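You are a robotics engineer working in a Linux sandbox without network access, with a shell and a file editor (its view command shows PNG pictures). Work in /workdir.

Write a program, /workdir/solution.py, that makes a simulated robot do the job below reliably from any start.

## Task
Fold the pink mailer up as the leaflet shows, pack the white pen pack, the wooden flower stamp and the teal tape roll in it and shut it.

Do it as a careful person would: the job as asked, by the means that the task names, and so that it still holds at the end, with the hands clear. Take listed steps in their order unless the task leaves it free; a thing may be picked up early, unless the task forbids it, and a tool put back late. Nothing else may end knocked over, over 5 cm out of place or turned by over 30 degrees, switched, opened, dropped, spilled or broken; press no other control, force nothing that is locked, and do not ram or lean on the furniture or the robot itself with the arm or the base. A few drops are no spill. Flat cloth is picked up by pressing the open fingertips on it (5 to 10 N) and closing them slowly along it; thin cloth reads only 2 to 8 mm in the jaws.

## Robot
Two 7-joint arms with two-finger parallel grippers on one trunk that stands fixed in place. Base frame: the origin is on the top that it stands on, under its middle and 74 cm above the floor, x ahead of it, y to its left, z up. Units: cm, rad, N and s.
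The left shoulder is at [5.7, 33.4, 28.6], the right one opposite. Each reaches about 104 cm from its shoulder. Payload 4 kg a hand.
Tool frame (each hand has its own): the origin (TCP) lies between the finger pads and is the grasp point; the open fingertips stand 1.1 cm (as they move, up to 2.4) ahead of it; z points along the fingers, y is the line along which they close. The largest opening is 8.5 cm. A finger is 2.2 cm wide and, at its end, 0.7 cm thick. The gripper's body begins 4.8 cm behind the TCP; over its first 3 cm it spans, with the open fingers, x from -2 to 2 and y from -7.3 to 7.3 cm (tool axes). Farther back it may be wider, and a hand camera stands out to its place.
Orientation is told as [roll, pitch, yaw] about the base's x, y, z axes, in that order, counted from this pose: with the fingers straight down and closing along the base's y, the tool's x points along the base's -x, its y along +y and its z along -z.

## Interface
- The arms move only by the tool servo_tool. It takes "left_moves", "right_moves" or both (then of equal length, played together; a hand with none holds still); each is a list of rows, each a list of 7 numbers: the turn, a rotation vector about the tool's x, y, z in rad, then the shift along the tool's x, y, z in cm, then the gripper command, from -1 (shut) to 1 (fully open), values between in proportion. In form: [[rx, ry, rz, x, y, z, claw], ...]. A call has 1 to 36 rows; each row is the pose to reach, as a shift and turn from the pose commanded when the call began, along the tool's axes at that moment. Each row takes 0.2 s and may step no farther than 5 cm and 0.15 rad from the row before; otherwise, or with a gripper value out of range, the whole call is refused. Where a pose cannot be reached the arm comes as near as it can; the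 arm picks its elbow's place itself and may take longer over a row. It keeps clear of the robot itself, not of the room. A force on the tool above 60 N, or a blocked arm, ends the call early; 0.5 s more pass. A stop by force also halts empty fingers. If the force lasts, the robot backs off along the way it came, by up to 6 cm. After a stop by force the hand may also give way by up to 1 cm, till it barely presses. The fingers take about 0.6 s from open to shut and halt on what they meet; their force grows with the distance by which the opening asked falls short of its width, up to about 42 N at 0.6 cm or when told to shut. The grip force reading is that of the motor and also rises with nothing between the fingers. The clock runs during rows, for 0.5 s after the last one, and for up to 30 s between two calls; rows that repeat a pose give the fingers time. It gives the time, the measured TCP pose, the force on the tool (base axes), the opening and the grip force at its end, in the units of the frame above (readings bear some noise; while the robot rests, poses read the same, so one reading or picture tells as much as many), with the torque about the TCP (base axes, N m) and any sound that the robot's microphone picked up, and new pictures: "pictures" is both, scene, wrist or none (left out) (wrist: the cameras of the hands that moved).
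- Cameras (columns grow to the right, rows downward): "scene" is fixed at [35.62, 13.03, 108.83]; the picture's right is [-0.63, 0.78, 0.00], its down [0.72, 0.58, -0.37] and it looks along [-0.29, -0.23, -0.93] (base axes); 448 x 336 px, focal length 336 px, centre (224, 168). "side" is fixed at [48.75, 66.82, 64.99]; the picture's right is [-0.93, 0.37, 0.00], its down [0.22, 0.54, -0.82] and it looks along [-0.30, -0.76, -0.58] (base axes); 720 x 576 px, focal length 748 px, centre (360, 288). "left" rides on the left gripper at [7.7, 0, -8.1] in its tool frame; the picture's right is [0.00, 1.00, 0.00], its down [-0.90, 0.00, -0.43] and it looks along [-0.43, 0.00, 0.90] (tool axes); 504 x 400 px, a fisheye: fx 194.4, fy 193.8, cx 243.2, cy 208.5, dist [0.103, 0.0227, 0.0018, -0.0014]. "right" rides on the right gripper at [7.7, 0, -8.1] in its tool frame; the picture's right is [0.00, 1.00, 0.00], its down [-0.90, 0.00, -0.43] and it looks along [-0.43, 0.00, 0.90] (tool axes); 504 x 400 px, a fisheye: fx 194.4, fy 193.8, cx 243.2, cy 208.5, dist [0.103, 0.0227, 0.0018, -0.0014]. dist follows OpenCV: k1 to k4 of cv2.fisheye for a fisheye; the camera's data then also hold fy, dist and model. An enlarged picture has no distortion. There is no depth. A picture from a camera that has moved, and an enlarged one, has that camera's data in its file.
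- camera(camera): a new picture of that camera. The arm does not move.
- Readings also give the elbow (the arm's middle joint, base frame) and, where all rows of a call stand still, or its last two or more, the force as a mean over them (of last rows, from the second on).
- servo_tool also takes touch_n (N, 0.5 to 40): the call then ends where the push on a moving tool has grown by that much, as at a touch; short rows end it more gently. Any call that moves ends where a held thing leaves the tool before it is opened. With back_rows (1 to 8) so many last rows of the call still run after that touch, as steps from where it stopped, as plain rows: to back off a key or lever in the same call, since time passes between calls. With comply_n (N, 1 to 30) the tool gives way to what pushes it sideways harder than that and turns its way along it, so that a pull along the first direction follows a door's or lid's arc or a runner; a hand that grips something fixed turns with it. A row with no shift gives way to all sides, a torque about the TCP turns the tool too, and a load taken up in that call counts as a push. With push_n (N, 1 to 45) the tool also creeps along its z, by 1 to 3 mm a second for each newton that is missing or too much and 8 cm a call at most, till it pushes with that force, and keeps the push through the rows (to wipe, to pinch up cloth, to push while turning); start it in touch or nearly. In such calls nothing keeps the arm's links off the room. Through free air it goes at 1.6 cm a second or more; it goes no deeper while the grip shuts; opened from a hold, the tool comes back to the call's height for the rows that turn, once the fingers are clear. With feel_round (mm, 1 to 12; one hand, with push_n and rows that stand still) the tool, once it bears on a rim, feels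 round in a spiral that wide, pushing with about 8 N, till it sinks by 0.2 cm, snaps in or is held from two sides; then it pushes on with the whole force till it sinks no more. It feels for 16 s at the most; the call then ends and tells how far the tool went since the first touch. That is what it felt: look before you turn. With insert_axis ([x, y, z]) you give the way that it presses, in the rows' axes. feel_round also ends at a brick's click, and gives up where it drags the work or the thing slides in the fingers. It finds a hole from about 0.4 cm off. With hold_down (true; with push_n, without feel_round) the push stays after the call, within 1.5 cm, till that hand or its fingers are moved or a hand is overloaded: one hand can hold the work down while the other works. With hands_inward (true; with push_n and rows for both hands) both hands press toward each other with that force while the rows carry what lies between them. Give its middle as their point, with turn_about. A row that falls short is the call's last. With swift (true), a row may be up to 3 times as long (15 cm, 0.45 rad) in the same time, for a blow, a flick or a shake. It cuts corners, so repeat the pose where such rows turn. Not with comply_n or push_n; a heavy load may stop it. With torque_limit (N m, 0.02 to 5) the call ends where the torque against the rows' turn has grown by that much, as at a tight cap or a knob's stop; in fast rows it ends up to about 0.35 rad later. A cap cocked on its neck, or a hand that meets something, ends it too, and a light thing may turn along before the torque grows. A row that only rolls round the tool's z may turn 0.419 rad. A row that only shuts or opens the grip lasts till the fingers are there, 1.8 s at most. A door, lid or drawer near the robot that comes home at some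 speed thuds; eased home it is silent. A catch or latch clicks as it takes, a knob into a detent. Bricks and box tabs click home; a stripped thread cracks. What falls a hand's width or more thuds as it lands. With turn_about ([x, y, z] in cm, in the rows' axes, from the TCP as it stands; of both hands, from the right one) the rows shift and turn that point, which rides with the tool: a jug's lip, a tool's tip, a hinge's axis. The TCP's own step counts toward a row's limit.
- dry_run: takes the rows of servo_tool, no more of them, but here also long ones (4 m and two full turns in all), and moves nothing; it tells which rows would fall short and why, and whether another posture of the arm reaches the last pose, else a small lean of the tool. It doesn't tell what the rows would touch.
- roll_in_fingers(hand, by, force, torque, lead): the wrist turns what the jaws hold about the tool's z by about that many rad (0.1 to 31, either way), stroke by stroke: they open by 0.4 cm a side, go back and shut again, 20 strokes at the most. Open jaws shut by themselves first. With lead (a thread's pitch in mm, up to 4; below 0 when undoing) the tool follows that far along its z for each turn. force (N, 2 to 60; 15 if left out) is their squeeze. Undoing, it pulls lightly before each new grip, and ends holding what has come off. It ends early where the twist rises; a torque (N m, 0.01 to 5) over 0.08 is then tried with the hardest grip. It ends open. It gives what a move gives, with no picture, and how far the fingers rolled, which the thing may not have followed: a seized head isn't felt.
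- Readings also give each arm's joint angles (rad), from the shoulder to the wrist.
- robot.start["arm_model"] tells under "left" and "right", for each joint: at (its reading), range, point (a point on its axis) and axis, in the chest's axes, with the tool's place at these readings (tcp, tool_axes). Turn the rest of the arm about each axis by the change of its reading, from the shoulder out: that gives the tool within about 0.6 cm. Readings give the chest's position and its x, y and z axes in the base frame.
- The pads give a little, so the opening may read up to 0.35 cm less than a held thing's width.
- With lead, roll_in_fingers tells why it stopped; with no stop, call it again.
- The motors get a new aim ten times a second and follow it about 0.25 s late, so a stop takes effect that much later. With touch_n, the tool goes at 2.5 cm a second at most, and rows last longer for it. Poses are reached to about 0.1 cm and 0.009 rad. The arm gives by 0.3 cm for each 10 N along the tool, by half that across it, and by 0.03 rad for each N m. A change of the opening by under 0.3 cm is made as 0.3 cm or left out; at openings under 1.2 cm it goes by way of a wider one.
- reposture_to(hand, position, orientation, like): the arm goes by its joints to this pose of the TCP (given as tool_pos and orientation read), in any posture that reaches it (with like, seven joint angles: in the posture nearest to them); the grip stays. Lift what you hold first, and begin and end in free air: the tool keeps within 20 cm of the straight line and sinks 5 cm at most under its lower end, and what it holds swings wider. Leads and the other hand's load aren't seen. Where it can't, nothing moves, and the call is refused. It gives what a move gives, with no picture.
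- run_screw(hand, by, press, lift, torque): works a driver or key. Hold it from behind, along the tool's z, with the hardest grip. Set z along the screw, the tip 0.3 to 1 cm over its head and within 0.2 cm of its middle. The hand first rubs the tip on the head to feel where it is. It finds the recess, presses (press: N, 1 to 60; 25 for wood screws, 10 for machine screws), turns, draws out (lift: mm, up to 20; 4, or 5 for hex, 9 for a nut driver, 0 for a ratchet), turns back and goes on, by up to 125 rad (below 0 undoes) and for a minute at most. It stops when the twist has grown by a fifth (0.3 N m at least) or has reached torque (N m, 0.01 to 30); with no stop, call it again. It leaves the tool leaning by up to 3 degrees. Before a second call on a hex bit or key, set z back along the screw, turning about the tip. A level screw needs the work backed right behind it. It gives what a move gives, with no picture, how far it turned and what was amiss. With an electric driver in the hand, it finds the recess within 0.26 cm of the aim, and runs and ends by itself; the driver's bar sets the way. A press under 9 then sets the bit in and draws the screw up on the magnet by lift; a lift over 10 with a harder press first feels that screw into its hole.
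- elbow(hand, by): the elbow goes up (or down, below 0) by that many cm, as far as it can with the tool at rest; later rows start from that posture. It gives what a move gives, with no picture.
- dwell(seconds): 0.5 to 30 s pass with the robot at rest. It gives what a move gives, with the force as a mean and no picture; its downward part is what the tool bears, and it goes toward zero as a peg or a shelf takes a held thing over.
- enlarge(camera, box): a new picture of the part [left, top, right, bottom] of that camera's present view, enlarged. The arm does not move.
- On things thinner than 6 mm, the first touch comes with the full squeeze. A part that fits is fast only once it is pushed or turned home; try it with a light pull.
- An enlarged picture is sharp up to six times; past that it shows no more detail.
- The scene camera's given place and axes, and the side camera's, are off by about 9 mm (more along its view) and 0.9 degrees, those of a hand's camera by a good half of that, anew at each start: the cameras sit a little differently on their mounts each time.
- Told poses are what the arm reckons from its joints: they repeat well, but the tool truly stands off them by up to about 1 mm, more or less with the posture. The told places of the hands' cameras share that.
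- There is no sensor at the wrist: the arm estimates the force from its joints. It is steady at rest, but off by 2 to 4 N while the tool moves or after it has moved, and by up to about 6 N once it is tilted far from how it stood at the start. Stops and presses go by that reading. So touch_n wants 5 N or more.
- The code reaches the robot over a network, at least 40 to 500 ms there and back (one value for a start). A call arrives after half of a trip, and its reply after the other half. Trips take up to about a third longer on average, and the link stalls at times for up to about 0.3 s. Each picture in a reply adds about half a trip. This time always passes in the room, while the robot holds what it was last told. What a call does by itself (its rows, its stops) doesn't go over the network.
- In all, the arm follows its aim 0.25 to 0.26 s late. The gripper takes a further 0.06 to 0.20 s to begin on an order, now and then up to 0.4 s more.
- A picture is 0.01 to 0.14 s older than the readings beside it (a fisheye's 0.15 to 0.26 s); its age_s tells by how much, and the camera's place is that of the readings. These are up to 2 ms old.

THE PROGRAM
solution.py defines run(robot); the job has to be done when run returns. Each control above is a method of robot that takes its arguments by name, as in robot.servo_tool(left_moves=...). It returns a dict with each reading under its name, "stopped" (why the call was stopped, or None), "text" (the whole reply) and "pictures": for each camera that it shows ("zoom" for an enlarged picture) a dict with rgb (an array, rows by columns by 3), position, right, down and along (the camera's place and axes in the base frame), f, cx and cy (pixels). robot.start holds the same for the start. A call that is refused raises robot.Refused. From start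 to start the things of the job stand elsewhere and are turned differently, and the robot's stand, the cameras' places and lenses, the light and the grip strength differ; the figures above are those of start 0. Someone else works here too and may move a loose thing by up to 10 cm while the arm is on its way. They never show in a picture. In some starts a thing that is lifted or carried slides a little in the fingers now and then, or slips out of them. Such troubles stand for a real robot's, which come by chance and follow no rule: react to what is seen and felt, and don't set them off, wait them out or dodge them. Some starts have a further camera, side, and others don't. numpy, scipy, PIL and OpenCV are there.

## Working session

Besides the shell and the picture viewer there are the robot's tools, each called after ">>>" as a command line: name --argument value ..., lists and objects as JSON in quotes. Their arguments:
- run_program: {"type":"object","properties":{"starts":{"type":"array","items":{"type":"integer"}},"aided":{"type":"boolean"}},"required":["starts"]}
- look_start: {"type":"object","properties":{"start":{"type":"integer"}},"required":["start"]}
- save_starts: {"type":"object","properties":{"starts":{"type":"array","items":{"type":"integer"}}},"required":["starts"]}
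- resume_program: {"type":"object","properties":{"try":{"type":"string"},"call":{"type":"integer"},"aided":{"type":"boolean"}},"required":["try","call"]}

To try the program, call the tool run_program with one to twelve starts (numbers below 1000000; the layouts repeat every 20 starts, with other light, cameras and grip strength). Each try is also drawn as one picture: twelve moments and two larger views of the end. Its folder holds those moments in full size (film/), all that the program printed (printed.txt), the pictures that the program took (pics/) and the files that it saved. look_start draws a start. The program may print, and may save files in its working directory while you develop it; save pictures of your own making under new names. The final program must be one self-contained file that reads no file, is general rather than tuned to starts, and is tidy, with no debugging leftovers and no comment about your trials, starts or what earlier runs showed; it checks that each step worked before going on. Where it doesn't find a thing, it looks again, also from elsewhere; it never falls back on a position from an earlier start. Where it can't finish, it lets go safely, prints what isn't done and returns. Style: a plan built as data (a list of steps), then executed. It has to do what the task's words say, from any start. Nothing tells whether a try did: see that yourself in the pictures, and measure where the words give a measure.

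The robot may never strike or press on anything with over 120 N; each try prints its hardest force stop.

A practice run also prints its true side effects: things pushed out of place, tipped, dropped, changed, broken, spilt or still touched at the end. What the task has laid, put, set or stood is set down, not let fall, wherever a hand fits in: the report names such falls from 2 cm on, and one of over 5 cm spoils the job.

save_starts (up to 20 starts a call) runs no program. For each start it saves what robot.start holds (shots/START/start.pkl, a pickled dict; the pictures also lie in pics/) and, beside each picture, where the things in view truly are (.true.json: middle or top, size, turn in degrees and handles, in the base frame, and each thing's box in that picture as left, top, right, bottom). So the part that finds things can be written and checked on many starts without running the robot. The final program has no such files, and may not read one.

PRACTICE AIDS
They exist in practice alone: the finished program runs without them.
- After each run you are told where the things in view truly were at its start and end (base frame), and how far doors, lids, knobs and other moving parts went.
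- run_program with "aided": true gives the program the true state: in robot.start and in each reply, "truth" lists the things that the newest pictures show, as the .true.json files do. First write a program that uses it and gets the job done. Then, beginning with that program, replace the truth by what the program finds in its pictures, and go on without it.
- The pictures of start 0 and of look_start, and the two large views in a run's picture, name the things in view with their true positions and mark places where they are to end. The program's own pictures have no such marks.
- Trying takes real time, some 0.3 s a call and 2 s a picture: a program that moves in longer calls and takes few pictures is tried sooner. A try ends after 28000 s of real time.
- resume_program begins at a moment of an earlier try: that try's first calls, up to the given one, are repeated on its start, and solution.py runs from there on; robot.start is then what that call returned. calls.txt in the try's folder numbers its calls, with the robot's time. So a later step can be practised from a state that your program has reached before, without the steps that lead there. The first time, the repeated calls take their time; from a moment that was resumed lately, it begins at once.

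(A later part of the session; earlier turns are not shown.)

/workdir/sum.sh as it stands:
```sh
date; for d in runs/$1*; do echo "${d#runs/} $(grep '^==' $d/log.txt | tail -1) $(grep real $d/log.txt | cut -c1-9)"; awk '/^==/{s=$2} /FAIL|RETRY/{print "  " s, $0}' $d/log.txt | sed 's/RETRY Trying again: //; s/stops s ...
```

>>> run_program --starts '[341,342,343,344,345,346,347,348,349,352]' --aided true

```text
start 341: the program ran to its end; ended at 470 s after 334 calls; force stops 0; side effects: none; picture: runs/064_start341/film.png
truly, at the start (base frame, cm): pink mailer middle [24.4, -22.8, 0.2], turned 100.0 degrees; white pen pack middle [8.0, 16.2, 1.8], turned 82.0 degrees; pink mailer inside top [24.0, -22.9, 0.3], turned 100.0 degrees; wooden flower stamp middle [20.4, 12.4, 1.8], turned 172.0 degrees; teal tape roll middle [28.5, 14.7, 1.7], turned 82.0 degrees; pink mailer left front ear middle [34.9, -32.4, 0.2], turned to -0.0 degrees (shut 90.0, open 0.0); pink mailer front wall middle [33.1, -21.3, 0.2], turned to -0.0 degrees (shut 90.0, open 0.0); pink mailer left outer wall middle [26.7, -35.6, 0.2], turned to -0.0 degrees (shut 90.0, open 0.0); pink mailer left wall top middle [27.4, -39.5, 0.2], turned to 0.0 degrees (shut 90.0, open 0.0); pink mailer left inner wall middle [28.0, -43.4, 0.2], turned to 0.0 degrees (shut 90.0, open 0.0); pink mailer left back ear middle [17.9, -35.4, 0.2], turned to 0.0 degrees (shut 90.0, open 0.0); pink mailer right front ear middle [31.0, -10.2, 0.2], turned to -0.0 degrees (shut 90.0, open 0.0); pink mailer back wall middle [15.7, -24.3, 0.2], turned to -0.0 degrees (shut 90.0, open 0.0); pink mailer right outer wall middle [22.2, -10.0, 0.2], turned to -0.0 degrees (shut 90.0, open 0.0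); pink mailer left lid wing middle [9.2, -36.5, 0.2], turned to 0.0 degrees (shut 90.0, open 0.0); pink mailer right inner wall middle [20.8, -2.2, 0.2], turned to 0.0 degrees (shut 90.0, open 0.0)
truly, at the end (base frame, cm): pink mailer middle [26.4, -10.8, 0.2], turned 95.0 degrees; white pen pack middle [28.4, -10.7, 1.2], turned 6.0 degrees; pink mailer inside top [26.0, -10.9, 0.3], turned 95.0 degrees; wooden flower stamp middle [20.4, 12.4, 1.8], turned 172.0 degrees; teal tape roll middle [28.5, 14.7, 1.7], turned 82.0 degrees; pink mailer lid middle [20.8, -11.4, 12.4], turned to -3.0 degrees (shut 90.0, open 0.0); pink mailer tuck flap middle [20.3, -11.4, 20.7], turned to -0.1 degrees (shut 90.0, open 0.0); pink mailer front wall middle [31.5, -10.3, 3.8], turned to 90.0 degrees (shut 90.0, open 0.0); pink mailer right wall top middle [25.5, -1.8, 7.5], turned to 84.7 degrees (shut 90.0, open 0.0); pink mailer left wall top middle [27.2, -19.8, 7.4], turned to 91.4 degrees (shut 90.0, open 0.0); pink mailer back wall middle [21.2, -11.3, 3.8], turned to 89.2 degrees (shut 90.0, open 0.0); pink mailer right inner wall middle [25.6, -2.2, 4.0], turned to 94.7 degrees (shut 90.0, open 0.0); pink mailer right lid wing middle [19.8, -0.5, 12.3], turned to 0.4 degrees (shut 90.0, open 0.0); pink mailer left lid wing middle [21.9, -22.2, 12.3], turned to 0.0 degrees (shut 90.0, open 0.0); pink mailer left inner wall middle [27.2, -19.4, 3.9], turned to 88.0 degrees (shut 90.0, open 0.0); pink mailer right outer wall middle [25.5, -1.5, 3.8], turned to 89.6 degrees (shut 90.0, open 0.0)
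truly, parts that move: pink mailer left front ear turns from 90 (shut) to 0 (open) degrees: -0 at the start, -0.1 to 157.7 on the way, 89.5 at the end; pink mailer front wall turns from 90 (shut) to 0 (open) degrees: -0 at the start, -6 to 90.5 on the way, 90 at the end; pink mailer left outer wall turns from 90 (shut) to 0 (open) degrees: -0 at the start, -0 to 90.4 on the way, 89.6 at the end; pink mailer left wall top turns from 90 (shut) to 0 (open) degrees: 0 at the start, 0 to 98.7 on the way, 91.4 at the end; pink mailer left inner wall turns from 90 (shut) to 0 (open) degrees: 0 at the start, 0 to 110 on the way, 88 at the end; pink mailer left back ear turns from 90 (shut) to 0 (open) degrees: 0 at the start, -34.9 to 160.5 on the way, 89.5 at the end; pink mailer right front ear turns from 90 (shut) to 0 (open) degrees: -0 at the start, -0 to 159.9 on the way, 89.5 at the end; pink mailer back wall turns from 90 (shut) to 0 (open) degrees: -0 at the start, -0 to 148.9 on the way, 89.2 at the end

start 342: the program ran to its end; ended at 545 s after 402 calls; force stops 0; side effects: none; picture: runs/064_start342/film.png
truly, at the start (base frame, cm): pink mailer middle [22.9, -7.5, 0.2], turned 24.0 degrees; white pen pack middle [39.6, 27.8, 1.8], turned 35.0 degrees; pink mailer inside top [22.7, -7.1, 0.3], turned 24.0 degrees; wooden flower stamp middle [45.2, 16.2, 1.8], turned 125.0 degrees; teal tape roll middle [52.4, 11.8, 1.7], turned 35.0 degrees; order board middle [44.1, 21.3, 0.5], turned 35.0 degrees; pink mailer right front ear middle [36.7, -10.8, 0.2], turned to -0.0 degrees (shut 90.0, open 0.0); pink mailer right wall top middle [38.4, -0.6, 0.2], turned to 0.0 degrees (shut 90.0, open 0.0); pink mailer right outer wall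 middle [34.7, -2.2, 0.2], turned to -0.0 degrees (shut 90.0, open 0.0); pink mailer right inner wall middle [41.9, 1.0, 0.2], turned to 0.0 degrees (shut 90.0, open 0.0); pink mailer front wall middle [26.5, -15.5, 0.2], turned to -0.0 degrees (shut 90.0, open 0.0); pink mailer right back ear middle [29.6, 5.0, 0.2], turned to 0.0 degrees (shut 90.0, open 0.0); pink mailer right lid wing middle [25.7, 12.8, 0.2], turned to 0.0 degrees (shut 90.0, open 0.0); yellow t-shirt middle [26.4, 45.8, 2.2], its own corners (two of the hem, then the upper outer ends) [[31.6, 43.9, 0.3], [25.7, 45.6, 0.2], [28.4, 52.4, 0.1], [21.4, 34.5, 0.1]], the middle of its top edge [20.7, 46.5, 0.2], 22% lying open; pink mailer left front ear middle [16.1, -20.0, 0.2], turned to -0.0 degrees (shut 90.0, open 0.0); pink mailer back wall middle [19.3, 0.5, 0.2], turned to -0.0 degrees (shut 90.0, open 0.0)
truly, at the end (base frame, cm): pink mailer middle [26.0, -8.0, 0.2], turned 104.0 degrees; white pen pack middle [27.7, -7.5, 1.2], turned 14.0 degrees; pink mailer inside top [25.6, -8.1, 0.3], turned 104.0 degrees; wooden flower stamp middle [22.4, -5.5, 1.2], turned -166.0 degrees; teal tape roll middle [24.2, -12.1, 1.1], turned 20.0 degrees; pink mailer right wall top middle [23.8, 0.8, 7.5], turned to 84.8 degrees (shut 90.0, open 0.0); pink mailer right front ear middle [26.6, 1.5, 3.7], turned to 89.5 degrees (shut 90.0, open 0.0); pink mailer right lid wing middle [23.8, 0.0, 4.6], turned to 89.3 degrees (shut 90.0, open 0.0); pink mailer right outer wall middle [23.7, 1.1, 3.8], turned to 89.6 degrees (shut 90.0, open 0.0); pink mailer right inner wall middle [23.9, 0.4, 4.0], turned to 94.6 degrees (shut 90.0, open 0.0); pink mailer right back ear middle [21.0, 0.1, 3.6], turned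 to 89.5 degrees (shut 90.0, open 0.0); pink mailer left wall top middle [28.2, -16.7, 7.5], turned to 89.2 degrees (shut 90.0, open 0.0); pink mailer lid middle [25.9, -8.0, 7.3], turned to 90.5 degrees (shut 90.0, open 0.0); pink mailer tuck flap middle [30.7, -6.8, 3.9], turned to 89.2 degrees (shut 90.0, open 0.0); pink mailer front wall middle [31.0, -6.7, 3.8], turned to 89.3 degrees (shut 90.0, open 0.0); pink mailer left front ear middle [31.0, -16.0, 3.7], turned to 89.8 degrees (shut 90.0, open 0.0)
truly, parts that move: pink mailer right front ear turns from 90 (shut) to 0 (open) degrees: -0 at the start, -0 to 157.1 on the way, 89.5 at the end; pink mailer right wall top turns from 90 (shut) to 0 (open) degrees: 0 at the start, 0 to 91 on the way, 84.8 at the end; pink mailer right outer wall turns from 90 (shut) to 0 (open) degrees: -0 at the start, -0.1 to 90.4 on the way, 89.6 at the end; pink mailer right inner wall turns from 90 (shut) to 0 (open) degrees: 0 at the start, 0 to 110.3 on the way, 94.6 at the end; pink mailer front wall turns from 90 (shut) to 0 (open) degrees: -0 at the start, -7.1 to 90.6 on the way, 89.3 at the end; pink mailer right back ear turns from 90 (shut) to 0 (open) degrees: 0 at the start, -29.3 to 157.8 on the way, 89.5 at the end; pink mailer right lid wing turns from 90 (shut) to 0 (open) degrees: 0 at the start, 0 to 155.2 on the way, 89.3 at the end; pink mailer left front ear turns from 90 (shut) to 0 (open) degrees: -0 at the start, -0 to 156.1 on the way, 89.8 at the end

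start 343: the program ran to its end; ended at 662 s after 446 calls; force stops 1, the hardest at 60 N; side effects: none; picture: runs/064_start343/film.png
truly, at the start (base frame, cm): pink mailer middle [14.6, -15.4, 0.2], turned 54.0 degrees; white pen pack middle [1.2, 18.6, 1.8], turned 92.0 degrees; pink mailer inside top [14.2, -15.1, 0.3], turned 54.0 degrees; wooden flower stamp middle [14.1, 17.2, 1.8], turned -178.0 degrees; teal tape roll middle [21.6, 21.0, 1.7], turned 92.0 degrees; pink mailer right front ear middle [28.2, -11.3, 0.2], turned to -0.0 degrees (shut 90.0, open 0.0); pink mailer front wall middle [21.7, -20.5, 0.2], turned to -0.0 degrees (shut 90.0, open 0.0); pink mailer right wall top middle [24.5, -1.6, 0.2], turned to 0.0 degrees (shut 90.0, open 0.0); pink mailer right outer wall middle [22.2, -4.8, 0.2], turned to -0.0 degrees (shut 90.0, open 0.0); pink mailer right inner wall middle [26.8, 1.6, 0.2], turned to 0.0 degrees (shut 90.0, open 0.0); pink mailer left front ear middle [15.0, -29.6, 0.2], turned to -0.0 degrees (shut 90.0, open 0.0); pink mailer right back ear middle [14.1, -1.2, 0.2], turned to 0.0 degrees (shut 90.0, open 0.0)
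truly, at the end (base frame, cm): pink mailer middle [28.8, -6.0, 0.2], turned 96.0 degrees; white pen pack middle [30.4, -5.6, 1.2], turned 7.0 degrees; pink mailer inside top [28.4, -6.0, 0.3], turned 96.0 degrees; wooden flower stamp middle [25.8, -2.9, 1.2], turned -173.0 degrees; teal tape roll middle [26.5, -9.8, 1.1], turned 118.0 degrees; pink mailer right wall top middle [27.9, 3.0, 7.5], turned to 83.4 degrees (shut 90.0, open 0.0); pink mailer right front ear middle [30.8, 3.3, 3.7], turned to 89.5 degrees (shut 90.0, open 0.0); pink mailer right lid wing middle [27.8, 2.2, 4.6], turned to 89.2 degrees (shut 90.0, open 0.0); pink mailer right outer wall middle [27.9, 3.3, 3.8], turned to 89.7 degrees (shut 90.0, open 0.0); pink mailer right inner wall middle [27.9, 2.6, 4.0], turned to 96.0 degrees (shut 90.0, open 0.0); pink mailer right back ear middle [25.1, 2.7, 3.6], turned to 89.5 degrees (shut 90.0, open 0.0); pink mailer lid middle [28.8, -6.0, 7.3], turned to 90.4 degrees (shut 90.0, open 0.0); pink mailer tuck flap middle [33.7, -5.5, 3.9], turned to 89.3 degrees (shut 90.0, open 0.0); pink mailer front wall middle [34.0, -5.4, 3.8], turned to 89.3 degrees (shut 90.0, open 0.0); pink mailer left wall top middle [29.7, -14.9, 7.4], turned to 93.8 degrees (shut 90.0, open 0.0); pink mailer left front ear middle [32.6, -14.6, 3.7], turned to 89.5 degrees (shut 90.0, open 0.0)
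truly, parts that move: pink mailer right front ear turns from 90 (shut) to 0 (open) degrees: -0 at the start, -0 to 154.4 on the way, 89.5 at the end; pink mailer front wall turns from 90 (shut) to 0 (open) degrees: -0 at the start, -6.8 to 90.3 on the way, 89.3 at the end; pink mailer right wall top turns from 90 (shut) to 0 (open) degrees: 0 at the start, 0 to 88.4 on the way, 83.4 at the end; pink mailer right outer wall turns from 90 (shut) to 0 (open) degrees: -0 at the start, -0 to 90.4 on the way, 89.7 at the end; pink mailer right inner wall turns from 90 (shut) to 0 (open) degrees: 0 at the start, 0 to 110 on the way, 96 at the end; pink mailer left front ear turns from 90 (shut) to 0 (open) degrees: -0 at the start, -0.1 to 158.8 on the way, 89.5 at the end; pink mailer right back ear turns from 90 (shut) to 0 (open) degrees: 0 at the start, -29.7 to 156.9 on the way, 89.5 at the end; pink mailer left outer wall turns from 90 (shut) to 0 (open) degrees: -0 at the start, -0 to 90.4 on the way, 89.7 at the end

start 344: the program ran to its end; ended at 548 s after 330 calls; force stops 0; side effects: none; picture: runs/064_start344/film.png
truly, at the start (base frame, cm): pink mailer middle [21.9, -23.5, 0.2], turned 102.0 degrees; white pen pack middle [7.0, 16.0, 1.8], turned 93.0 degrees; pink mailer inside top [21.5, -23.6, 0.3], turned 102.0 degrees; wooden flower stamp middle [19.8, 14.6, 1.8], turned -177.0 degrees; teal tape roll middle [27.4, 18.5, 1.7], turned 93.0 degrees; pink mailer left front ear middle [32.6, -32.8, 0.2], turned to -0.0 degrees (shut 90.0, open 0.0); pink mailer left wall top middle [25.3, -40.2, 0.2], turned to 0.0 degrees (shut 90.0, open 0.0); pink mailer left inner wall middle [26.1, -44.0, 0.2], turned to 0.0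 degrees (shut 90.0, open 0.0); pink mailer left outer wall middle [24.5, -36.3, 0.2], turned to -0.0 degrees (shut 90.0, open 0.0); pink mailer front wall middle [30.5, -21.7, 0.2], turned to -0.0 degrees (shut 90.0, open 0.0); pink mailer right front ear middle [28.0, -10.7, 0.2], turned to -0.0 degrees (shut 90.0, open 0.0); pink mailer left back ear middle [15.7, -36.3, 0.2], turned to 0.0 degrees (shut 90.0, open 0.0); order board middle [14.9, 16.4, 0.5], turned 93.0 degrees; pink mailer right inner wall middle [17.6, -3.1, 0.2], turned to 0.0 degrees (shut 90.0, open 0.0); pink mailer right wall top middle [18.4, -6.9, 0.2], turned to 0.0 degrees (shut 90.0, open 0.0); pink mailer right outer wall middle [19.2, -10.8, 0.2], turned to -0.0 degrees (shut 90.0, open 0.0)
truly, at the end (base frame, cm): pink mailer middle [25.9, -10.9, 0.2], turned 96.0 degrees; white pen pack middle [27.9, -10.7, 1.2], turned -174.0 degrees; pink mailer inside top [25.5, -10.9, 0.3], turned 96.0 degrees; wooden flower stamp middle [19.8, 14.6, 1.8], turned -177.0 degrees; teal tape roll middle [27.4, 18.5, 1.7], turned 93.0 degrees; pink mailer lid middle [20.3, -11.4, 12.4], turned to -2.6 degrees (shut 90.0, open 0.0); pink mailer tuck flap middle [19.9, -11.5, 20.7], turned to -0.1 degrees (shut 90.0, open 0.0); pink mailer front wall middle [31.0, -10.3, 3.8], turned to 89.8 degrees (shut 90.0, open 0.0); pink mailer left wall top middle [26.8, -19.8, 7.5], turned to 89.3 degrees (shut 90.0, open 0.0); pink mailer right wall top middle [25.0, -1.9, 7.5], turned to 84.9 degrees (shut 90.0, open 0.0); pink mailer back wall middle [20.7, -11.4, 3.8], turned to 89.2 degrees (shut 90.0, open 0.0); pink mailer right inner wall middle [25.0, -2.3, 4.0], turned to 94.5 degrees (shut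 90.0, open 0.0); pink mailer left lid wing middle [21.4, -22.2, 12.3], turned to 0.0 degrees (shut 90.0, open 0.0); pink mailer right lid wing middle [19.3, -0.6, 12.3], turned to 0.2 degrees (shut 90.0, open 0.0); pink mailer left inner wall middle [26.7, -19.5, 3.9], turned to 90.1 degrees (shut 90.0, open 0.0); pink mailer left outer wall middle [26.8, -20.2, 3.8], turned to 89.6 degrees (shut 90.0, open 0.0)
truly, parts that move: pink mailer left front ear turns from 90 (shut) to 0 (open) degrees: -0 at the start, -0.1 to 157.5 on the way, 89.5 at the end; pink mailer left wall top turns from 90 (shut) to 0 (open) degrees: 0 at the start, 0 to 99.1 on the way, 89.3 at the end; pink mailer left inner wall turns from 90 (shut) to 0 (open) degrees: 0 at the start, 0 to 109.4 on the way, 90.1 at the end; pink mailer left outer wall turns from 90 (shut) to 0 (open) degrees: -0 at the start, -0 to 90.4 on the way, 89.6 at the end; pink mailer front wall turns from 90 (shut) to 0 (open) degrees: -0 at the start, -6.1 to 90.4 on the way, 89.8 at the end; pink mailer right front ear turns from 90 (shut) to 0 (open) degrees: -0 at the start, -0 to 157.3 on the way, 89.5 at the end; pink mailer left back ear turns from 90 (shut) to 0 (open) degrees: 0 at the start, -31.2 to 163.8 on the way, 89.5 at the end; pink mailer right inner wall turns from 90 (shut) to 0 (open) degrees: 0 at the start, 0 to 110 on the way, 94.5 at the end

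start 345: the program ran to its end; ended at 568 s after 423 calls; force stops 0; side effects: none; picture: runs/064_start345/film.png
truly, at the start (base frame, cm): pink mailer middle [20.2, -19.2, 0.2], turned 70.0 degrees; white pen pack middle [8.3, 13.9, 1.8], turned 98.0 degrees; pink mailer inside top [19.9, -19.1, 0.3], turned 70.0 degrees; wooden flower stamp middle [21.3, 13.6, 1.8], turned -172.0 degrees; teal tape roll middle [28.4, 18.1, 1.7], turned 98.0 degrees; pink mailer right front ear middle [32.2, -11.6, 0.2], turned to -0.0 degrees (shut 90.0, open 0.0); pink mailer front wall middle [28.5, -22.2, 0.2], turned to -0.0 degrees (shut 90.0, open 0.0); pink mailer left front ear middle [24.5, -32.8, 0.2], turned to -0.0 degrees (shut 90.0, open 0.0); pink mailer right inner wall middle [27.4, 0.4, 0.2], turned to 0.0 degrees (shut 90.0, open 0.0); pink mailer right outer wall middle [24.7, -7.0, 0.2], turned to -0.0 degrees (shut 90.0, open 0.0); pink mailer right wall top middle [26.1, -3.3, 0.2], turned to 0.0 degrees (shut 90.0, open 0.0); order board middle [16.2, 15.0, 0.5], turned 98.0 degrees; pink mailer left outer wall middle [15.7, -31.4, 0.2], turned to -0.0 degrees (shut 90.0, open 0.0); pink mailer left wall top middle [14.4, -35.2, 0.2], turned to 0.0 degrees (shut 90.0, open 0.0); pink mailer right back ear middle [16.0, -5.6, 0.2], turned to 0.0 degrees (shut 90.0, open 0.0); pink mailer back wall middle [12.0, -16.2, 0.2], turned to -0.0 degrees (shut 90.0, open 0.0)
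truly, at the end (base frame, cm): pink mailer middle [26.1, -8.1, 0.2], turned 104.0 degrees; white pen pack middle [28.2, -7.5, 1.2], turned -165.0 degrees; pink mailer inside top [25.8, -8.2, 0.3], turned 104.0 degrees; wooden flower stamp middle [22.9, -5.6, 1.2], turned -165.0 degrees; teal tape roll middle [24.9, -12.2, 1.1], turned 94.0 degrees; pink mailer right wall top middle [23.9, 0.7, 7.5], turned to 83.1 degrees (shut 90.0, open 0.0); pink mailer right front ear middle [26.7, 1.4, 3.7], turned to 89.5 degrees (shut 90.0, open 0.0); pink mailer right lid wing middle [23.9, -0.1, 4.7], turned to 89.2 degrees (shut 90.0, open 0.0); pink mailer right outer wall middle [23.8, 1.0, 3.8], turned to 89.7 degrees (shut 90.0, open 0.0); pink mailer right inner wall middle [24.0, 0.3, 4.0], turned to 96.3 degrees (shut 90.0, open 0.0); pink mailer right back ear middle [21.2, 0.0, 3.6], turned to 89.5 degrees (shut 90.0, open 0.0); pink mailer left wall top middle [28.4, -16.8, 7.5], turned to 90.1 degrees (shut 90.0, open 0.0); pink mailer lid middle [26.1, -8.1, 7.3], turned to 90.3 degrees (shut 90.0, open 0.0); pink mailer tuck flap middle [30.9, -6.9, 3.9], turned to 89.4 degrees (shut 90.0, open 0.0); pink mailer front wall middle [31.2, -6.8, 3.8], turned to 89.3 degrees (shut 90.0, open 0.0); pink mailer left front ear middle [31.2, -16.1, 3.7], turned to 89.8 degrees (shut 90.0, open 0.0)
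truly, parts that move: pink mailer right front ear turns from 90 (shut) to 0 (open) degrees: -0 at the start, -0 to 153.1 on the way, 89.5 at the end; pink mailer front wall turns from 90 (shut) to 0 (open) degrees: -0 at the start, -7.7 to 90.5 on the way, 89.3 at the end; pink mailer left front ear turns from 90 (shut) to 0 (open) degrees: -0 at the start, -0.1 to 157.4 on the way, 89.8 at the end; pink mailer right inner wall turns from 90 (shut) to 0 (open) degrees: 0 at the start, 0 to 109.9 on the way, 96.3 at the end; pink mailer right outer wall turns from 90 (shut) to 0 (open) degrees: -0 at the start, -0 to 90.3 on the way, 89.7 at the end; pink mailer right wall top turns from 90 (shut) to 0 (open) degrees: 0 at the start, 0 to 88.2 on the way, 83.1 at the end; pink mailer left outer wall turns from 90 (shut) to 0 (open) degrees: -0 at the start, -0 to 90.4 on the way, 89.6 at the end; pink mailer left wall top turns from 90 (shut) to 0 (open) degrees: 0 at the start, 0 to 99.1 on the way, 90.1 at the end

start 346: the program ran to its end; ended at 569 s after 409 calls; force stops 0; side effects: none; picture: runs/064_start346/film.png
truly, at the start (base frame, cm): pink mailer middle [24.2, -20.0, 0.2], turned 83.0 degrees; white pen pack middle [8.7, 17.9, 1.8], turned 87.0 degrees; pink mailer inside top [23.8, -20.0, 0.3], turned 83.0 degrees; wooden flower stamp middle [21.3, 15.1, 1.8], turned 177.0 degrees; teal tape roll middle [29.2, 18.1, 1.7], turned 87.0 degrees; pink mailer front wall middle [32.9, -21.1, 0.2], turned to -0.0 degrees (shut 90.0, open 0.0); pink mailer right front ear middle [34.1, -9.9, 0.2], turned to -0.0 degrees (shut 90.0, open 0.0); pink mailer left front ear middle [31.4, -32.3, 0.2], turned to -0.0 degrees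 (shut 90.0, open 0.0); pink mailer right outer wall middle [25.8, -7.1, 0.2], turned to -0.0 degrees (shut 90.0, open 0.0); pink mailer left outer wall middle [22.6, -32.9, 0.2], turned to -0.0 degrees (shut 90.0, open 0.0); pink mailer right wall top middle [26.3, -3.2, 0.2], turned to 0.0 degrees (shut 90.0, open 0.0); pink mailer right inner wall middle [26.7, 0.7, 0.2], turned to 0.0 degrees (shut 90.0, open 0.0); pink mailer left wall top middle [22.1, -36.9, 0.2], turned to 0.0 degrees (shut 90.0, open 0.0); pink mailer back wall middle [15.4, -18.9, 0.2], turned to -0.0 degrees (shut 90.0, open 0.0); pink mailer left inner wall middle [21.6, -40.7, 0.2], turned to 0.0 degrees (shut 90.0, open 0.0); pink mailer right back ear middle [17.0, -7.8, 0.2], turned to 0.0 degrees (shut 90.0, open 0.0)
truly, at the end (base frame, cm): pink mailer middle [26.0, -7.8, 0.2], turned 104.0 degrees; white pen pack middle [28.0, -7.5, 1.2], turned 14.0 degrees; pink mailer inside top [25.7, -7.8, 0.3], turned 104.0 degrees; wooden flower stamp middle [22.8, -5.0, 1.2], turned -165.0 degrees; teal tape roll middle [24.6, -11.9, 1.9], turned 86.0 degrees; pink mailer right wall top middle [23.9, 1.0, 7.5], turned to 85.7 degrees (shut 90.0, open 0.0); pink mailer right front ear middle [26.7, 1.7, 3.7], turned to 89.5 degrees (shut 90.0, open 0.0); pink mailer right lid wing middle [23.9, 0.2, 4.6], turned to 89.2 degrees (shut 90.0, open 0.0); pink mailer right outer wall middle [23.8, 1.3, 3.8], turned to 89.6 degrees (shut 90.0, open 0.0); pink mailer right inner wall middle [24.0, 0.6, 3.9], turned to 93.7 degrees (shut 90.0, open 0.0); pink mailer right back ear middle [21.1, 0.3, 3.6], turned to 89.5 degrees (shut 90.0, open 0.0); pink mailer lid middle [26.0, -7.8, 7.3],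 turned to 90.4 degrees (shut 90.0, open 0.0); pink mailer left wall top middle [28.2, -16.5, 7.5], turned to 88.5 degrees (shut 90.0, open 0.0); pink mailer tuck flap middle [30.8, -6.6, 3.9], turned to 89.2 degrees (shut 90.0, open 0.0); pink mailer front wall middle [31.1, -6.5, 3.8], turned to 89.3 degrees (shut 90.0, open 0.0); pink mailer left front ear middle [31.1, -15.8, 3.7], turned to 89.7 degrees (shut 90.0, open 0.0)
truly, parts that move: pink mailer front wall turns from 90 (shut) to 0 (open) degrees: -0 at the start, -6.6 to 90.5 on the way, 89.3 at the end; pink mailer right front ear turns from 90 (shut) to 0 (open) degrees: -0 at the start, -0 to 156.6 on the way, 89.5 at the end; pink mailer left front ear turns from 90 (shut) to 0 (open) degrees: -0 at the start, -0.1 to 155.8 on the way, 89.7 at the end; pink mailer right outer wall turns from 90 (shut) to 0 (open) degrees: -0 at the start, -0.1 to 90.3 on the way, 89.6 at the end; pink mailer left outer wall turns from 90 (shut) to 0 (open) degrees: -0 at the start, -0 to 90.4 on the way, 89.6 at the end; pink mailer right wall top turns from 90 (shut) to 0 (open) degrees: 0 at the start, 0 to 94.5 on the way, 85.7 at the end; pink mailer right inner wall turns from 90 (shut) to 0 (open) degrees: 0 at the start, 0 to 101.6 on the way, 93.7 at the end; pink mailer left wall top turns from 90 (shut) to 0 (open) degrees: 0 at the start, 0 to 94.2 on the way, 88.5 at the end

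start 347: the program ran to its end; ended at 548 s after 403 calls; force stops 0; side effects: none; picture: runs/064_start347/film.png
truly, at the start (base frame, cm): pink mailer middle [22.4, -19.7, 0.2], turned 72.0 degrees; white pen pack middle [9.0, 14.7, 1.8], turned 95.0 degrees; pink mailer inside top [22.0, -19.5, 0.3], turned 72.0 degrees; wooden flower stamp middle [21.9, 14.0, 1.8], turned -175.0 degrees; teal tape roll middle [29.3, 18.2, 1.7], turned 95.0 degrees; pink mailer front wall middle [30.7, -22.3, 0.2], turned to -0.0 degrees (shut 90.0, open 0.0); pink mailer left front ear middle [27.2, -33.0, 0.2], turned to -0.0 degrees (shut 90.0, open 0.0); pink mailer right front ear middle [34.0, -11.5, 0.2], turned to -0.0 degrees (shut 90.0, open 0.0); pink mailer right inner wall middle [28.6, 0.2, 0.2], turned to 0.0 degrees (shut 90.0, open 0.0); pink mailer right wall top middle [27.5, -3.5, 0.2], turned to 0.0 degrees (shut 90.0, open 0.0); pink mailer left outer wall middle [18.4, -32.1, 0.2], turned to -0.0 degrees (shut 90.0, open 0.0); order board middle [17.0, 15.5, 0.5], turned 95.0 degrees; pink mailer left wall top middle [17.2, -35.9, 0.2], turned to 0.0 degrees (shut 90.0, open 0.0); pink mailer right outer wall middle [26.3, -7.3, 0.2], turned to -0.0 degrees (shut 90.0, open 0.0); pink mailer left inner wall middle [16.1, -39.6, 0.2], turned to 0.0 degrees (shut 90.0, open 0.0); pink mailer back wall middle [13.9, -17.0, 0.2], turned to -0.0 degrees (shut 90.0, open 0.0)
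truly, at the end (base frame, cm): pink mailer middle [26.1, -8.0, 0.2], turned 103.0 degrees; white pen pack middle [28.0, -7.7, 1.2], turned -167.0 degrees; pink mailer inside top [25.8, -8.1, 0.3], turned 103.0 degrees; wooden flower stamp middle [22.6, -5.3, 1.2], turned -167.0 degrees; teal tape roll middle [24.3, -12.0, 1.1], turned 93.0 degrees; pink mailer right wall top middle [24.1, 0.8, 7.5], turned to 84.1 degrees (shut 90.0, open 0.0); pink mailer right front ear middle [26.9, 1.4, 3.7], turned to 89.5 degrees (shut 90.0, open 0.0); pink mailer right lid wing middle [24.0, 0.0, 4.6], turned to 89.2 degrees (shut 90.0, open 0.0); pink mailer right outer wall middle [24.0, 1.1, 3.8], turned to 89.7 degrees (shut 90.0, open 0.0); pink mailer right inner wall middle [24.2, 0.4, 4.0], turned to 95.3 degrees (shut 90.0, open 0.0); pink mailer right back ear middle [21.4, 0.1, 3.6], turned to 89.5 degrees (shut 90.0, open 0.0); pink mailer left wall top middle [28.2, -16.8, 7.5], turned to 89.7 degrees (shut 90.0, open 0.0); pink mailer lid middle [26.1, -8.0, 7.3], turned to 91.2 degrees (shut 90.0, open 0.0); pink mailer front wall middle [31.2, -6.8, 3.8], turned to 89.3 degrees (shut 90.0, open 0.0); pink mailer tuck flap middle [30.9, -6.9, 3.8], turned to 88.5 degrees (shut 90.0, open 0.0); pink mailer left front ear middle [31.0, -16.1, 3.7], turned to 89.8 degrees (shut 90.0, open 0.0)
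truly, parts that move: pink mailer front wall turns from 90 (shut) to 0 (open) degrees: -0 at the start, -6.3 to 90.7 on the way, 89.3 at the end; pink mailer left front ear turns from 90 (shut) to 0 (open) degrees: -0 at the start, -0.1 to 157.5 on the way, 89.8 at the end; pink mailer right front ear turns from 90 (shut) to 0 (open) degrees: -0 at the start, -0 to 156.2 on the way, 89.5 at the end; pink mailer right inner wall turns from 90 (shut) to 0 (open) degrees: 0 at the start, 0 to 109.3 on the way, 95.3 at the end; pink mailer right wall top turns from 90 (shut) to 0 (open) degrees: 0 at the start, 0 to 91.3 on the way, 84.1 at the end; pink mailer left outer wall turns from 90 (shut) to 0 (open) degrees: -0 at the start, -0 to 90.4 on the way, 89.6 at the end; pink mailer left wall top turns from 90 (shut) to 0 (open) degrees: 0 at the start, 0 to 98.4 on the way, 89.7 at the end; pink mailer right outer wall turns from 90 (shut) to 0 (open) degrees: -0 at the start, -0 to 90.4 on the way, 89.7 at the end

start 348: the program ran to its end; ended at 672 s after 409 calls; force stops 0; side effects: none; picture: runs/064_start348/film.png
truly, at the start (base frame, cm): pink mailer middle [13.0, -16.6, 0.2], turned 125.0 degrees; white pen pack middle [2.1, 18.0, 1.8], turned 95.0 degrees; pink mailer inside top [12.7, -16.8, 0.3], turned 125.0 degrees; wooden flower stamp middle [15.1, 17.2, 1.8], turned -175.0 degrees; teal tape roll middle [22.4, 21.4, 1.7], turned 95.0 degrees; pink mailer left front ear middle [26.6, -20.9, 0.2], turned to -0.0 degrees (shut 90.0, open 0.0); pink mailer left inner wall middle [25.0, -33.7, 0.2], turned to 0.0 degrees (shut 90.0, open 0.0); pink mailer left wall top middle [22.8, -30.5, 0.2], turned to 0.0 degrees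 (shut 90.0, open 0.0); pink mailer left outer wall middle [20.5, -27.3, 0.2], turned to -0.0 degrees (shut 90.0, open 0.0); pink mailer front wall middle [20.2, -11.6, 0.2], turned to -0.0 degrees (shut 90.0, open 0.0); order board middle [10.1, 18.7, 0.5], turned 95.0 degrees
truly, at the end (base frame, cm): pink mailer middle [26.1, -8.0, 0.2], turned 103.0 degrees; white pen pack middle [27.8, -7.6, 1.2], turned -167.0 degrees; wooden flower stamp middle [22.8, -5.5, 1.2], turned -167.0 degrees; teal tape roll middle [24.3, -12.1, 1.1], turned 110.0 degrees; pink mailer right wall top middle [24.0, 0.8, 7.5], turned to 88.9 degrees (shut 90.0, open 0.0); pink mailer right front ear middle [26.8, 1.5, 3.7], turned to 89.5 degrees (shut 90.0, open 0.0); pink mailer right lid wing middle [24.0, 0.0, 4.6], turned to 90.1 degrees (shut 90.0, open 0.0); pink mailer right outer wall middle [23.9, 1.1, 3.8], turned to 89.6 degrees (shut 90.0, open 0.0); pink mailer right inner wall middle [24.1, 0.5, 3.9], turned to 90.5 degrees (shut 90.0, open 0.0); pink mailer right back ear middle [21.3, 0.2, 3.6], turned to 89.5 degrees (shut 90.0, open 0.0); pink mailer left wall top middle [28.2, -16.7, 7.5], turned to 90.7 degrees (shut 90.0, open 0.0); pink mailer lid middle [26.0, -8.0, 7.3], turned to 90.9 degrees (shut 90.0, open 0.0); pink mailer front wall middle [31.1, -6.7, 3.8], turned to 89.3 degrees (shut 90.0, open 0.0); pink mailer tuck flap middle [30.8, -6.8, 3.8], turned to 88.8 degrees (shut 90.0, open 0.0); pink mailer left front ear middle [31.0, -16.0, 3.7], turned to 90.0 degrees (shut 90.0, open 0.0); pink mailer left outer wall middle [28.2, -17.1, 3.8], turned to 89.6 degrees (shut 90.0, open 0.0)
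truly, parts that move: pink mailer left front ear turns from 90 (shut) to 0 (open) degrees: -0 at the start, -0.1 to 160.3 on the way, 90 at the end; pink mailer left inner wall turns from 90 (shut) to 0 (open) degrees: 0 at the start, 0 to 100.4 on the way, 88.7 at the end; pink mailer left wall top turns from 90 (shut) to 0 (open) degrees: 0 at the start, 0 to 99.1 on the way, 90.7 at the end; pink mailer left outer wall turns from 90 (shut) to 0 (open) degrees: -0 at the start, -0 to 90.4 on the way, 89.6 at the end; pink mailer front wall turns from 90 (shut) to 0 (open) degrees: -0 at the start, -7.1 to 90.4 on the way, 89.3 at the end; pink mailer left back ear turns from 90 (shut) to 0 (open) degrees: 0 at the start, -28.8 to 161.8 on the way, 89.9 at the end; pink mailer back wall turns from 90 (shut) to 0 (open) degrees: -0 at the start, -0.3 to 147.5 on the way, 91 at the end; pink mailer right front ear turns from 90 (shut) to 0 (open) degrees: -0 at the start, -0 to 156.8 on the way, 89.5 at the end

start 349: the program ran to its end; ended at 594 s after 454 calls; force stops 0; side effects: none; picture: runs/064_start349/film.png
truly, at the start (base frame, cm): pink mailer middle [21.4, -21.3, 0.2], turned 118.0 degrees; white pen pack middle [7.5, 17.0, 1.8], turned 87.0 degrees; pink mailer inside top [21.1, -21.5, 0.3], turned 118.0 degrees; wooden flower stamp middle [20.2, 14.2, 1.8], turned 177.0 degrees; teal tape roll middle [28.1, 17.3, 1.7], turned 87.0 degrees; pink mailer left front ear middle [34.3, -27.2, 0.2], turned to -0.0 degrees (shut 90.0, open 0.0); pink mailer front wall middle [29.2, -17.2, 0.2], turned to -0.0 degrees (shut 90.0, open 0.0); pink mailer left outer wall middle [27.5, -32.8, 0.2], turned to -0.0 degrees (shut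 90.0, open 0.0); pink mailer left wall top middle [29.3, -36.3, 0.2], turned to 0.0 degrees (shut 90.0, open 0.0); pink mailer left inner wall middle [31.2, -39.7, 0.2], turned to 0.0 degrees (shut 90.0, open 0.0); pink mailer right front ear middle [23.8, -7.3, 0.2], turned to -0.0 degrees (shut 90.0, open 0.0); pink mailer left back ear middle [19.0, -35.3, 0.2], turned to 0.0 degrees (shut 90.0, open 0.0); order board middle [15.5, 16.5, 0.5], turned 87.0 degrees; pink mailer back wall middle [13.6, -25.4, 0.2], turned to -0.0 degrees (shut 90.0, open 0.0); pink mailer right outer wall middle [15.4, -9.8, 0.2], turned to -0.0 degrees (shut 90.0, open 0.0)
truly, at the end (base frame, cm): pink mailer middle [26.2, -8.0, 0.2], turned 103.0 degrees; white pen pack middle [28.1, -7.7, 1.2], turned -167.0 degrees; pink mailer inside top [25.8, -8.1, 0.3], turned 103.0 degrees; wooden flower stamp middle [22.7, -5.0, 1.2], turned -166.0 degrees; teal tape roll middle [24.5, -11.6, 1.1], turned 80.0 degrees; pink mailer right wall top middle [24.1, 0.7, 7.5], turned to 86.3 degrees (shut 90.0, open 0.0); pink mailer right front ear middle [27.0, 1.4, 3.7], turned to 89.5 degrees (shut 90.0, open 0.0); pink mailer right lid wing middle [24.1, -0.1, 4.7], turned to 89.2 degrees (shut 90.0, open 0.0); pink mailer right outer wall middle [24.0, 1.1, 3.8], turned to 89.6 degrees (shut 90.0, open 0.0); pink mailer right inner wall middle [24.2, 0.4, 3.9], turned to 93.1 degrees (shut 90.0, open 0.0); pink mailer right back ear middle [21.4, 0.1, 3.6], turned to 89.5 degrees (shut 90.0, open 0.0); pink mailer left wall top middle [28.3, -16.8, 7.4], turned to 91.5 degrees (shut 90.0, open 0.0); pink mailer lid middle [26.2, -8.0, 7.4], turned to 90.0 degrees (shut 90.0, open 0.0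); pink mailer tuck flap middle [31.0, -6.9, 4.0], turned to 89.6 degrees (shut 90.0, open 0.0); pink mailer left front ear middle [31.1, -16.1, 3.7], turned to 89.6 degrees (shut 90.0, open 0.0); pink mailer front wall middle [31.3, -6.8, 3.8], turned to 89.3 degrees (shut 90.0, open 0.0)
truly, parts that move: pink mailer left front ear turns from 90 (shut) to 0 (open) degrees: -0 at the start, -0.1 to 161.3 on the way, 89.6 at the end; pink mailer front wall turns from 90 (shut) to 0 (open) degrees: -0 at the start, -6.3 to 90.5 on the way, 89.3 at the end; pink mailer left outer wall turns from 90 (shut) to 0 (open) degrees: -0 at the start, -0 to 90.4 on the way, 89.6 at the end; pink mailer left wall top turns from 90 (shut) to 0 (open) degrees: 0 at the start, 0 to 99.3 on the way, 91.5 at the end; pink mailer left inner wall turns from 90 (shut) to 0 (open) degrees: 0 at the start, 0 to 108.6 on the way, 87.9 at the end; pink mailer right front ear turns from 90 (shut) to 0 (open) degrees: -0 at the start, -0 to 159.4 on the way, 89.5 at the end; pink mailer left back ear turns from 90 (shut) to 0 (open) degrees: 0 at the start, -34.7 to 162.2 on the way, 89.6 at the end; pink mailer back wall turns from 90 (shut) to 0 (open) degrees: -0 at the start, -0 to 148.8 on the way, 91 at the end

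start 352: the program ran to its end; ended at 644 s after 419 calls; force stops 0; side effects: none; picture: runs/064_start352/film.png
truly, at the start (base frame, cm): pink mailer middle [19.4, -5.6, 0.2], turned 23.0 degrees; white pen pack middle [58.1, 21.6, 1.8], turned -109.0 degrees; pink mailer inside top [19.2, -5.2, 0.3], turned 23.0 degrees; wooden flower stamp middle [46.7, 27.8, 1.8], turned -19.0 degrees; teal tape roll middle [38.3, 27.0, 1.7], turned -109.0 degrees; pink mailer right wall top middle [35.0, 1.1, 0.2], turned to 0.0 degrees (shut 90.0, open 0.0); pink mailer right inner wall middle [38.5, 2.6, 0.2], turned to 0.0 degrees (shut 90.0, open 0.0); pink mailer right outer wall middle [31.3, -0.5, 0.2], turned to -0.0 degrees (shut 90.0, open 0.0); pink mailer right front ear middle [33.1, -9.1, 0.2], turned to -0.0 degrees (shut 90.0, open 0.0); pink mailer right back ear middle [26.3, 6.8, 0.2], turned to 0.0 degrees (shut 90.0, open 0.0); pink mailer front wall middle [22.8, -13.7, 0.2], turned to -0.0 degrees (shut 90.0, open 0.0); pink mailer back wall middle [15.9, 2.5, 0.2], turned to -0.0 degrees (shut 90.0, open 0.0); pink mailer right lid wing middle [22.5, 14.6, 0.2], turned to 0.0 degrees (shut 90.0, open 0.0); order board middle [50.5, 24.3, 0.5], turned -109.0 degrees; yellow t-shirt middle [26.4, 45.8, 2.2], its own corners (two of the hem, then the upper outer ends) [[31.6, 43.9, 0.3], [25.7, 45.6, 0.2], [28.4, 52.4, 0.1], [21.4, 34.5, 0.1]], the middle of its top edge [20.7, 46.5, 0.2], 22% lying open; pink mailer lid middle [12.5, 10.4, 0.2], turned to -0.0 degrees (shut 90.0, open 0.0)
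truly, at the end (base frame, cm): pink mailer middle [26.0, -7.9, 0.2], turned 103.0 degrees; white pen pack middle [28.0, -7.5, 1.2], turned -167.0 degrees; pink mailer inside top [25.6, -8.0, 0.3], turned 103.0 degrees; wooden flower stamp middle [22.5, -5.3, 1.2], turned 13.0 degrees; teal tape roll middle [24.2, -12.0, 1.1], turned -143.0 degrees; pink mailer right wall top middle [23.9, 0.9, 7.5], turned to 85.8 degrees (shut 90.0, open 0.0); pink mailer right front ear middle [26.8, 1.6, 3.7], turned to 89.5 degrees (shut 90.0, open 0.0); pink mailer right lid wing middle [23.9, 0.1, 4.6], turned to 89.2 degrees (shut 90.0, open 0.0); pink mailer right outer wall middle [23.8, 1.2, 3.8], turned to 89.6 degrees (shut 90.0, open 0.0); pink mailer right inner wall middle [24.0, 0.5, 3.9], turned to 93.7 degrees (shut 90.0, open 0.0); pink mailer right back ear middle [21.2, 0.2, 3.6], turned to 89.5 degrees (shut 90.0, open 0.0); pink mailer left wall top middle [28.1, -16.6, 7.5], turned to 88.5 degrees (shut 90.0, open 0.0); pink mailer lid middle [26.0, -7.9, 7.3], turned to 90.6 degrees (shut 90.0, open 0.0); pink mailer tuck flap middle [30.8, -6.7, 3.9], turned to 89.1 degrees (shut 90.0, open 0.0); pink mailer front wall middle [31.1, -6.7, 3.8], turned to 89.3 degrees (shut 90.0, open 0.0); pink mailer left front ear middle [30.9, -15.9, 3.7], turned to 89.8 degrees (shut 90.0, open 0.0)
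truly, parts that move: pink mailer right wall top turns from 90 (shut) to 0 (open) degrees: 0 at the start, -0.1 to 97.7 on the way, 85.8 at the end; pink mailer right inner wall turns from 90 (shut) to 0 (open) degrees: 0 at the start, 0 to 109.6 on the way, 93.7 at the end; pink mailer right outer wall turns from 90 (shut) to 0 (open) degrees: -0 at the start, -0.1 to 90.4 on the way, 89.6 at the end; pink mailer right front ear turns from 90 (shut) to 0 (open) degrees: -0 at the start, -0 to 158.8 on the way, 89.5 at the end; pink mailer right back ear turns from 90 (shut) to 0 (open) degrees: 0 at the start, -32 to 157.2 on the way, 89.5 at the end; pink mailer front wall turns from 90 (shut) to 0 (open) degrees: -0 at the start, -7 to 90.7 on the way, 89.3 at the end; pink mailer back wall turns from 90 (shut) to 0 (open) degrees: -0 at the start, -0 to 148.2 on the way, 91 at the end; pink mailer right lid wing turns from 90 (shut) to 0 (open) degrees: 0 at the start, 0 to 154.4 on the way, 89.2 at the end
```

```bash
cd /workdir && sh sum.sh 064; grep -h 'INBOX tape' runs/064*/log.txt | cut -c14-130
```

```text
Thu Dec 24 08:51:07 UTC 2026
064_start341 == 16 make room beside the pen pack #254 393s real 1242
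  16 the pen pack lies askew | left joints allow a turn about the tool's z of: [5.061, -2.618]
  16 the pen pack lies askew | left joints allow a turn about the tool's z of: [5.061, -2.618]
  16 the pen pack lies askew | left joints allow a turn about the tool's z of: [5.061, -2.618]
  16 FAIL Failed('the pen pack lies askew')
064_start342 == END 402 real 1461
064_start343 == END 446 real 1593
  7 stopped in row 7 (left hand): the force on the tool passed its limit at 60 N (the readings are from after 
  22 the lid is not shut | right joints allow a turn about the tool's z of: [2.094, -5.585] 
064_start344 == 16 make room beside the pen pack #250 454s real 1366
  16 the pen pack lies askew | left joints allow a turn about the tool's z of: [5.061, -2.618]
  16 the pen pack lies askew | left joints allow a turn about the tool's z of: [5.061, -2.618]
  16 the pen pack lies askew | left joints allow a turn about the tool's z of: [5.061, -2.618]
  16 FAIL Failed('the pen pack lies askew')
064_start345 == END 423 real 1477
  16 the white pen pack is not where it was | left joints allow a turn about the tool's z of: [5.061, -2.618]
064_start346 == END 409 real 1464
064_start347 == END 403 real 1485
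064_start348 == END 409 real 1560
064_start349 == END 454 real 1463
  15 stopped in row 3 (right hand): the held thing left the tool; the commanded pose is now the measured one |
  16 the pen pack lies askew | left joints allow a turn about the tool's z of: [5.061, -2.618]
064_start352 == END 419 real 1549
  16 the pen pack lies askew | left joints allow a turn about the tool's z of: [5.061, -2.793]
pen[ 0.02 -1.81  0.35] a0 t0 flower[3.21 2.89 0.3 ] a0 t0 tape[-3.55  2.68  0.3 ] a5 t0
pen[ 0.16 -1.82  0.35] a-0 t0 flower[3.39 2.35 0.3 ] a-0 t0 tape[-3.42  2.47  0.3 ] a-68 t0
pen[ 0.03 -2.12  0.35] a1 t0 flower[3.16 2.62 0.3 ] a1 t0 tape[-3.65  2.18  0.3 ] a80 t0
pen[-0.11 -1.9   0.35] a-0 t0 flower[3.48 2.44 0.3 ] a1 t0 tape[-3.58  2.2   1.1 ] a75 t26
pen[-0.18 -1.79  0.35] a0 t0 flower[3.42 2.97 0.3 ] a-1 t0 tape[-3.44  2.76  0.3 ] a79 t0
pen[-0.05 -1.7   0.35] a-0 t0 flower[3.14 2.53 0.3 ] a1 t0 tape[-3.67  2.74  0.3 ] a-83 t0
pen[-0.01 -1.91  0.35] a-0 t0 flower[3.72 2.71 0.3 ] a1 t0 tape[-3.04  2.54  0.3 ] a66 t0
pen[-0.1  -2.    0.35] a0 t0 flower[3.3  2.78 0.3 ] a0 t0 tape[-3.54  2.78  0.3 ] a24 t0
```

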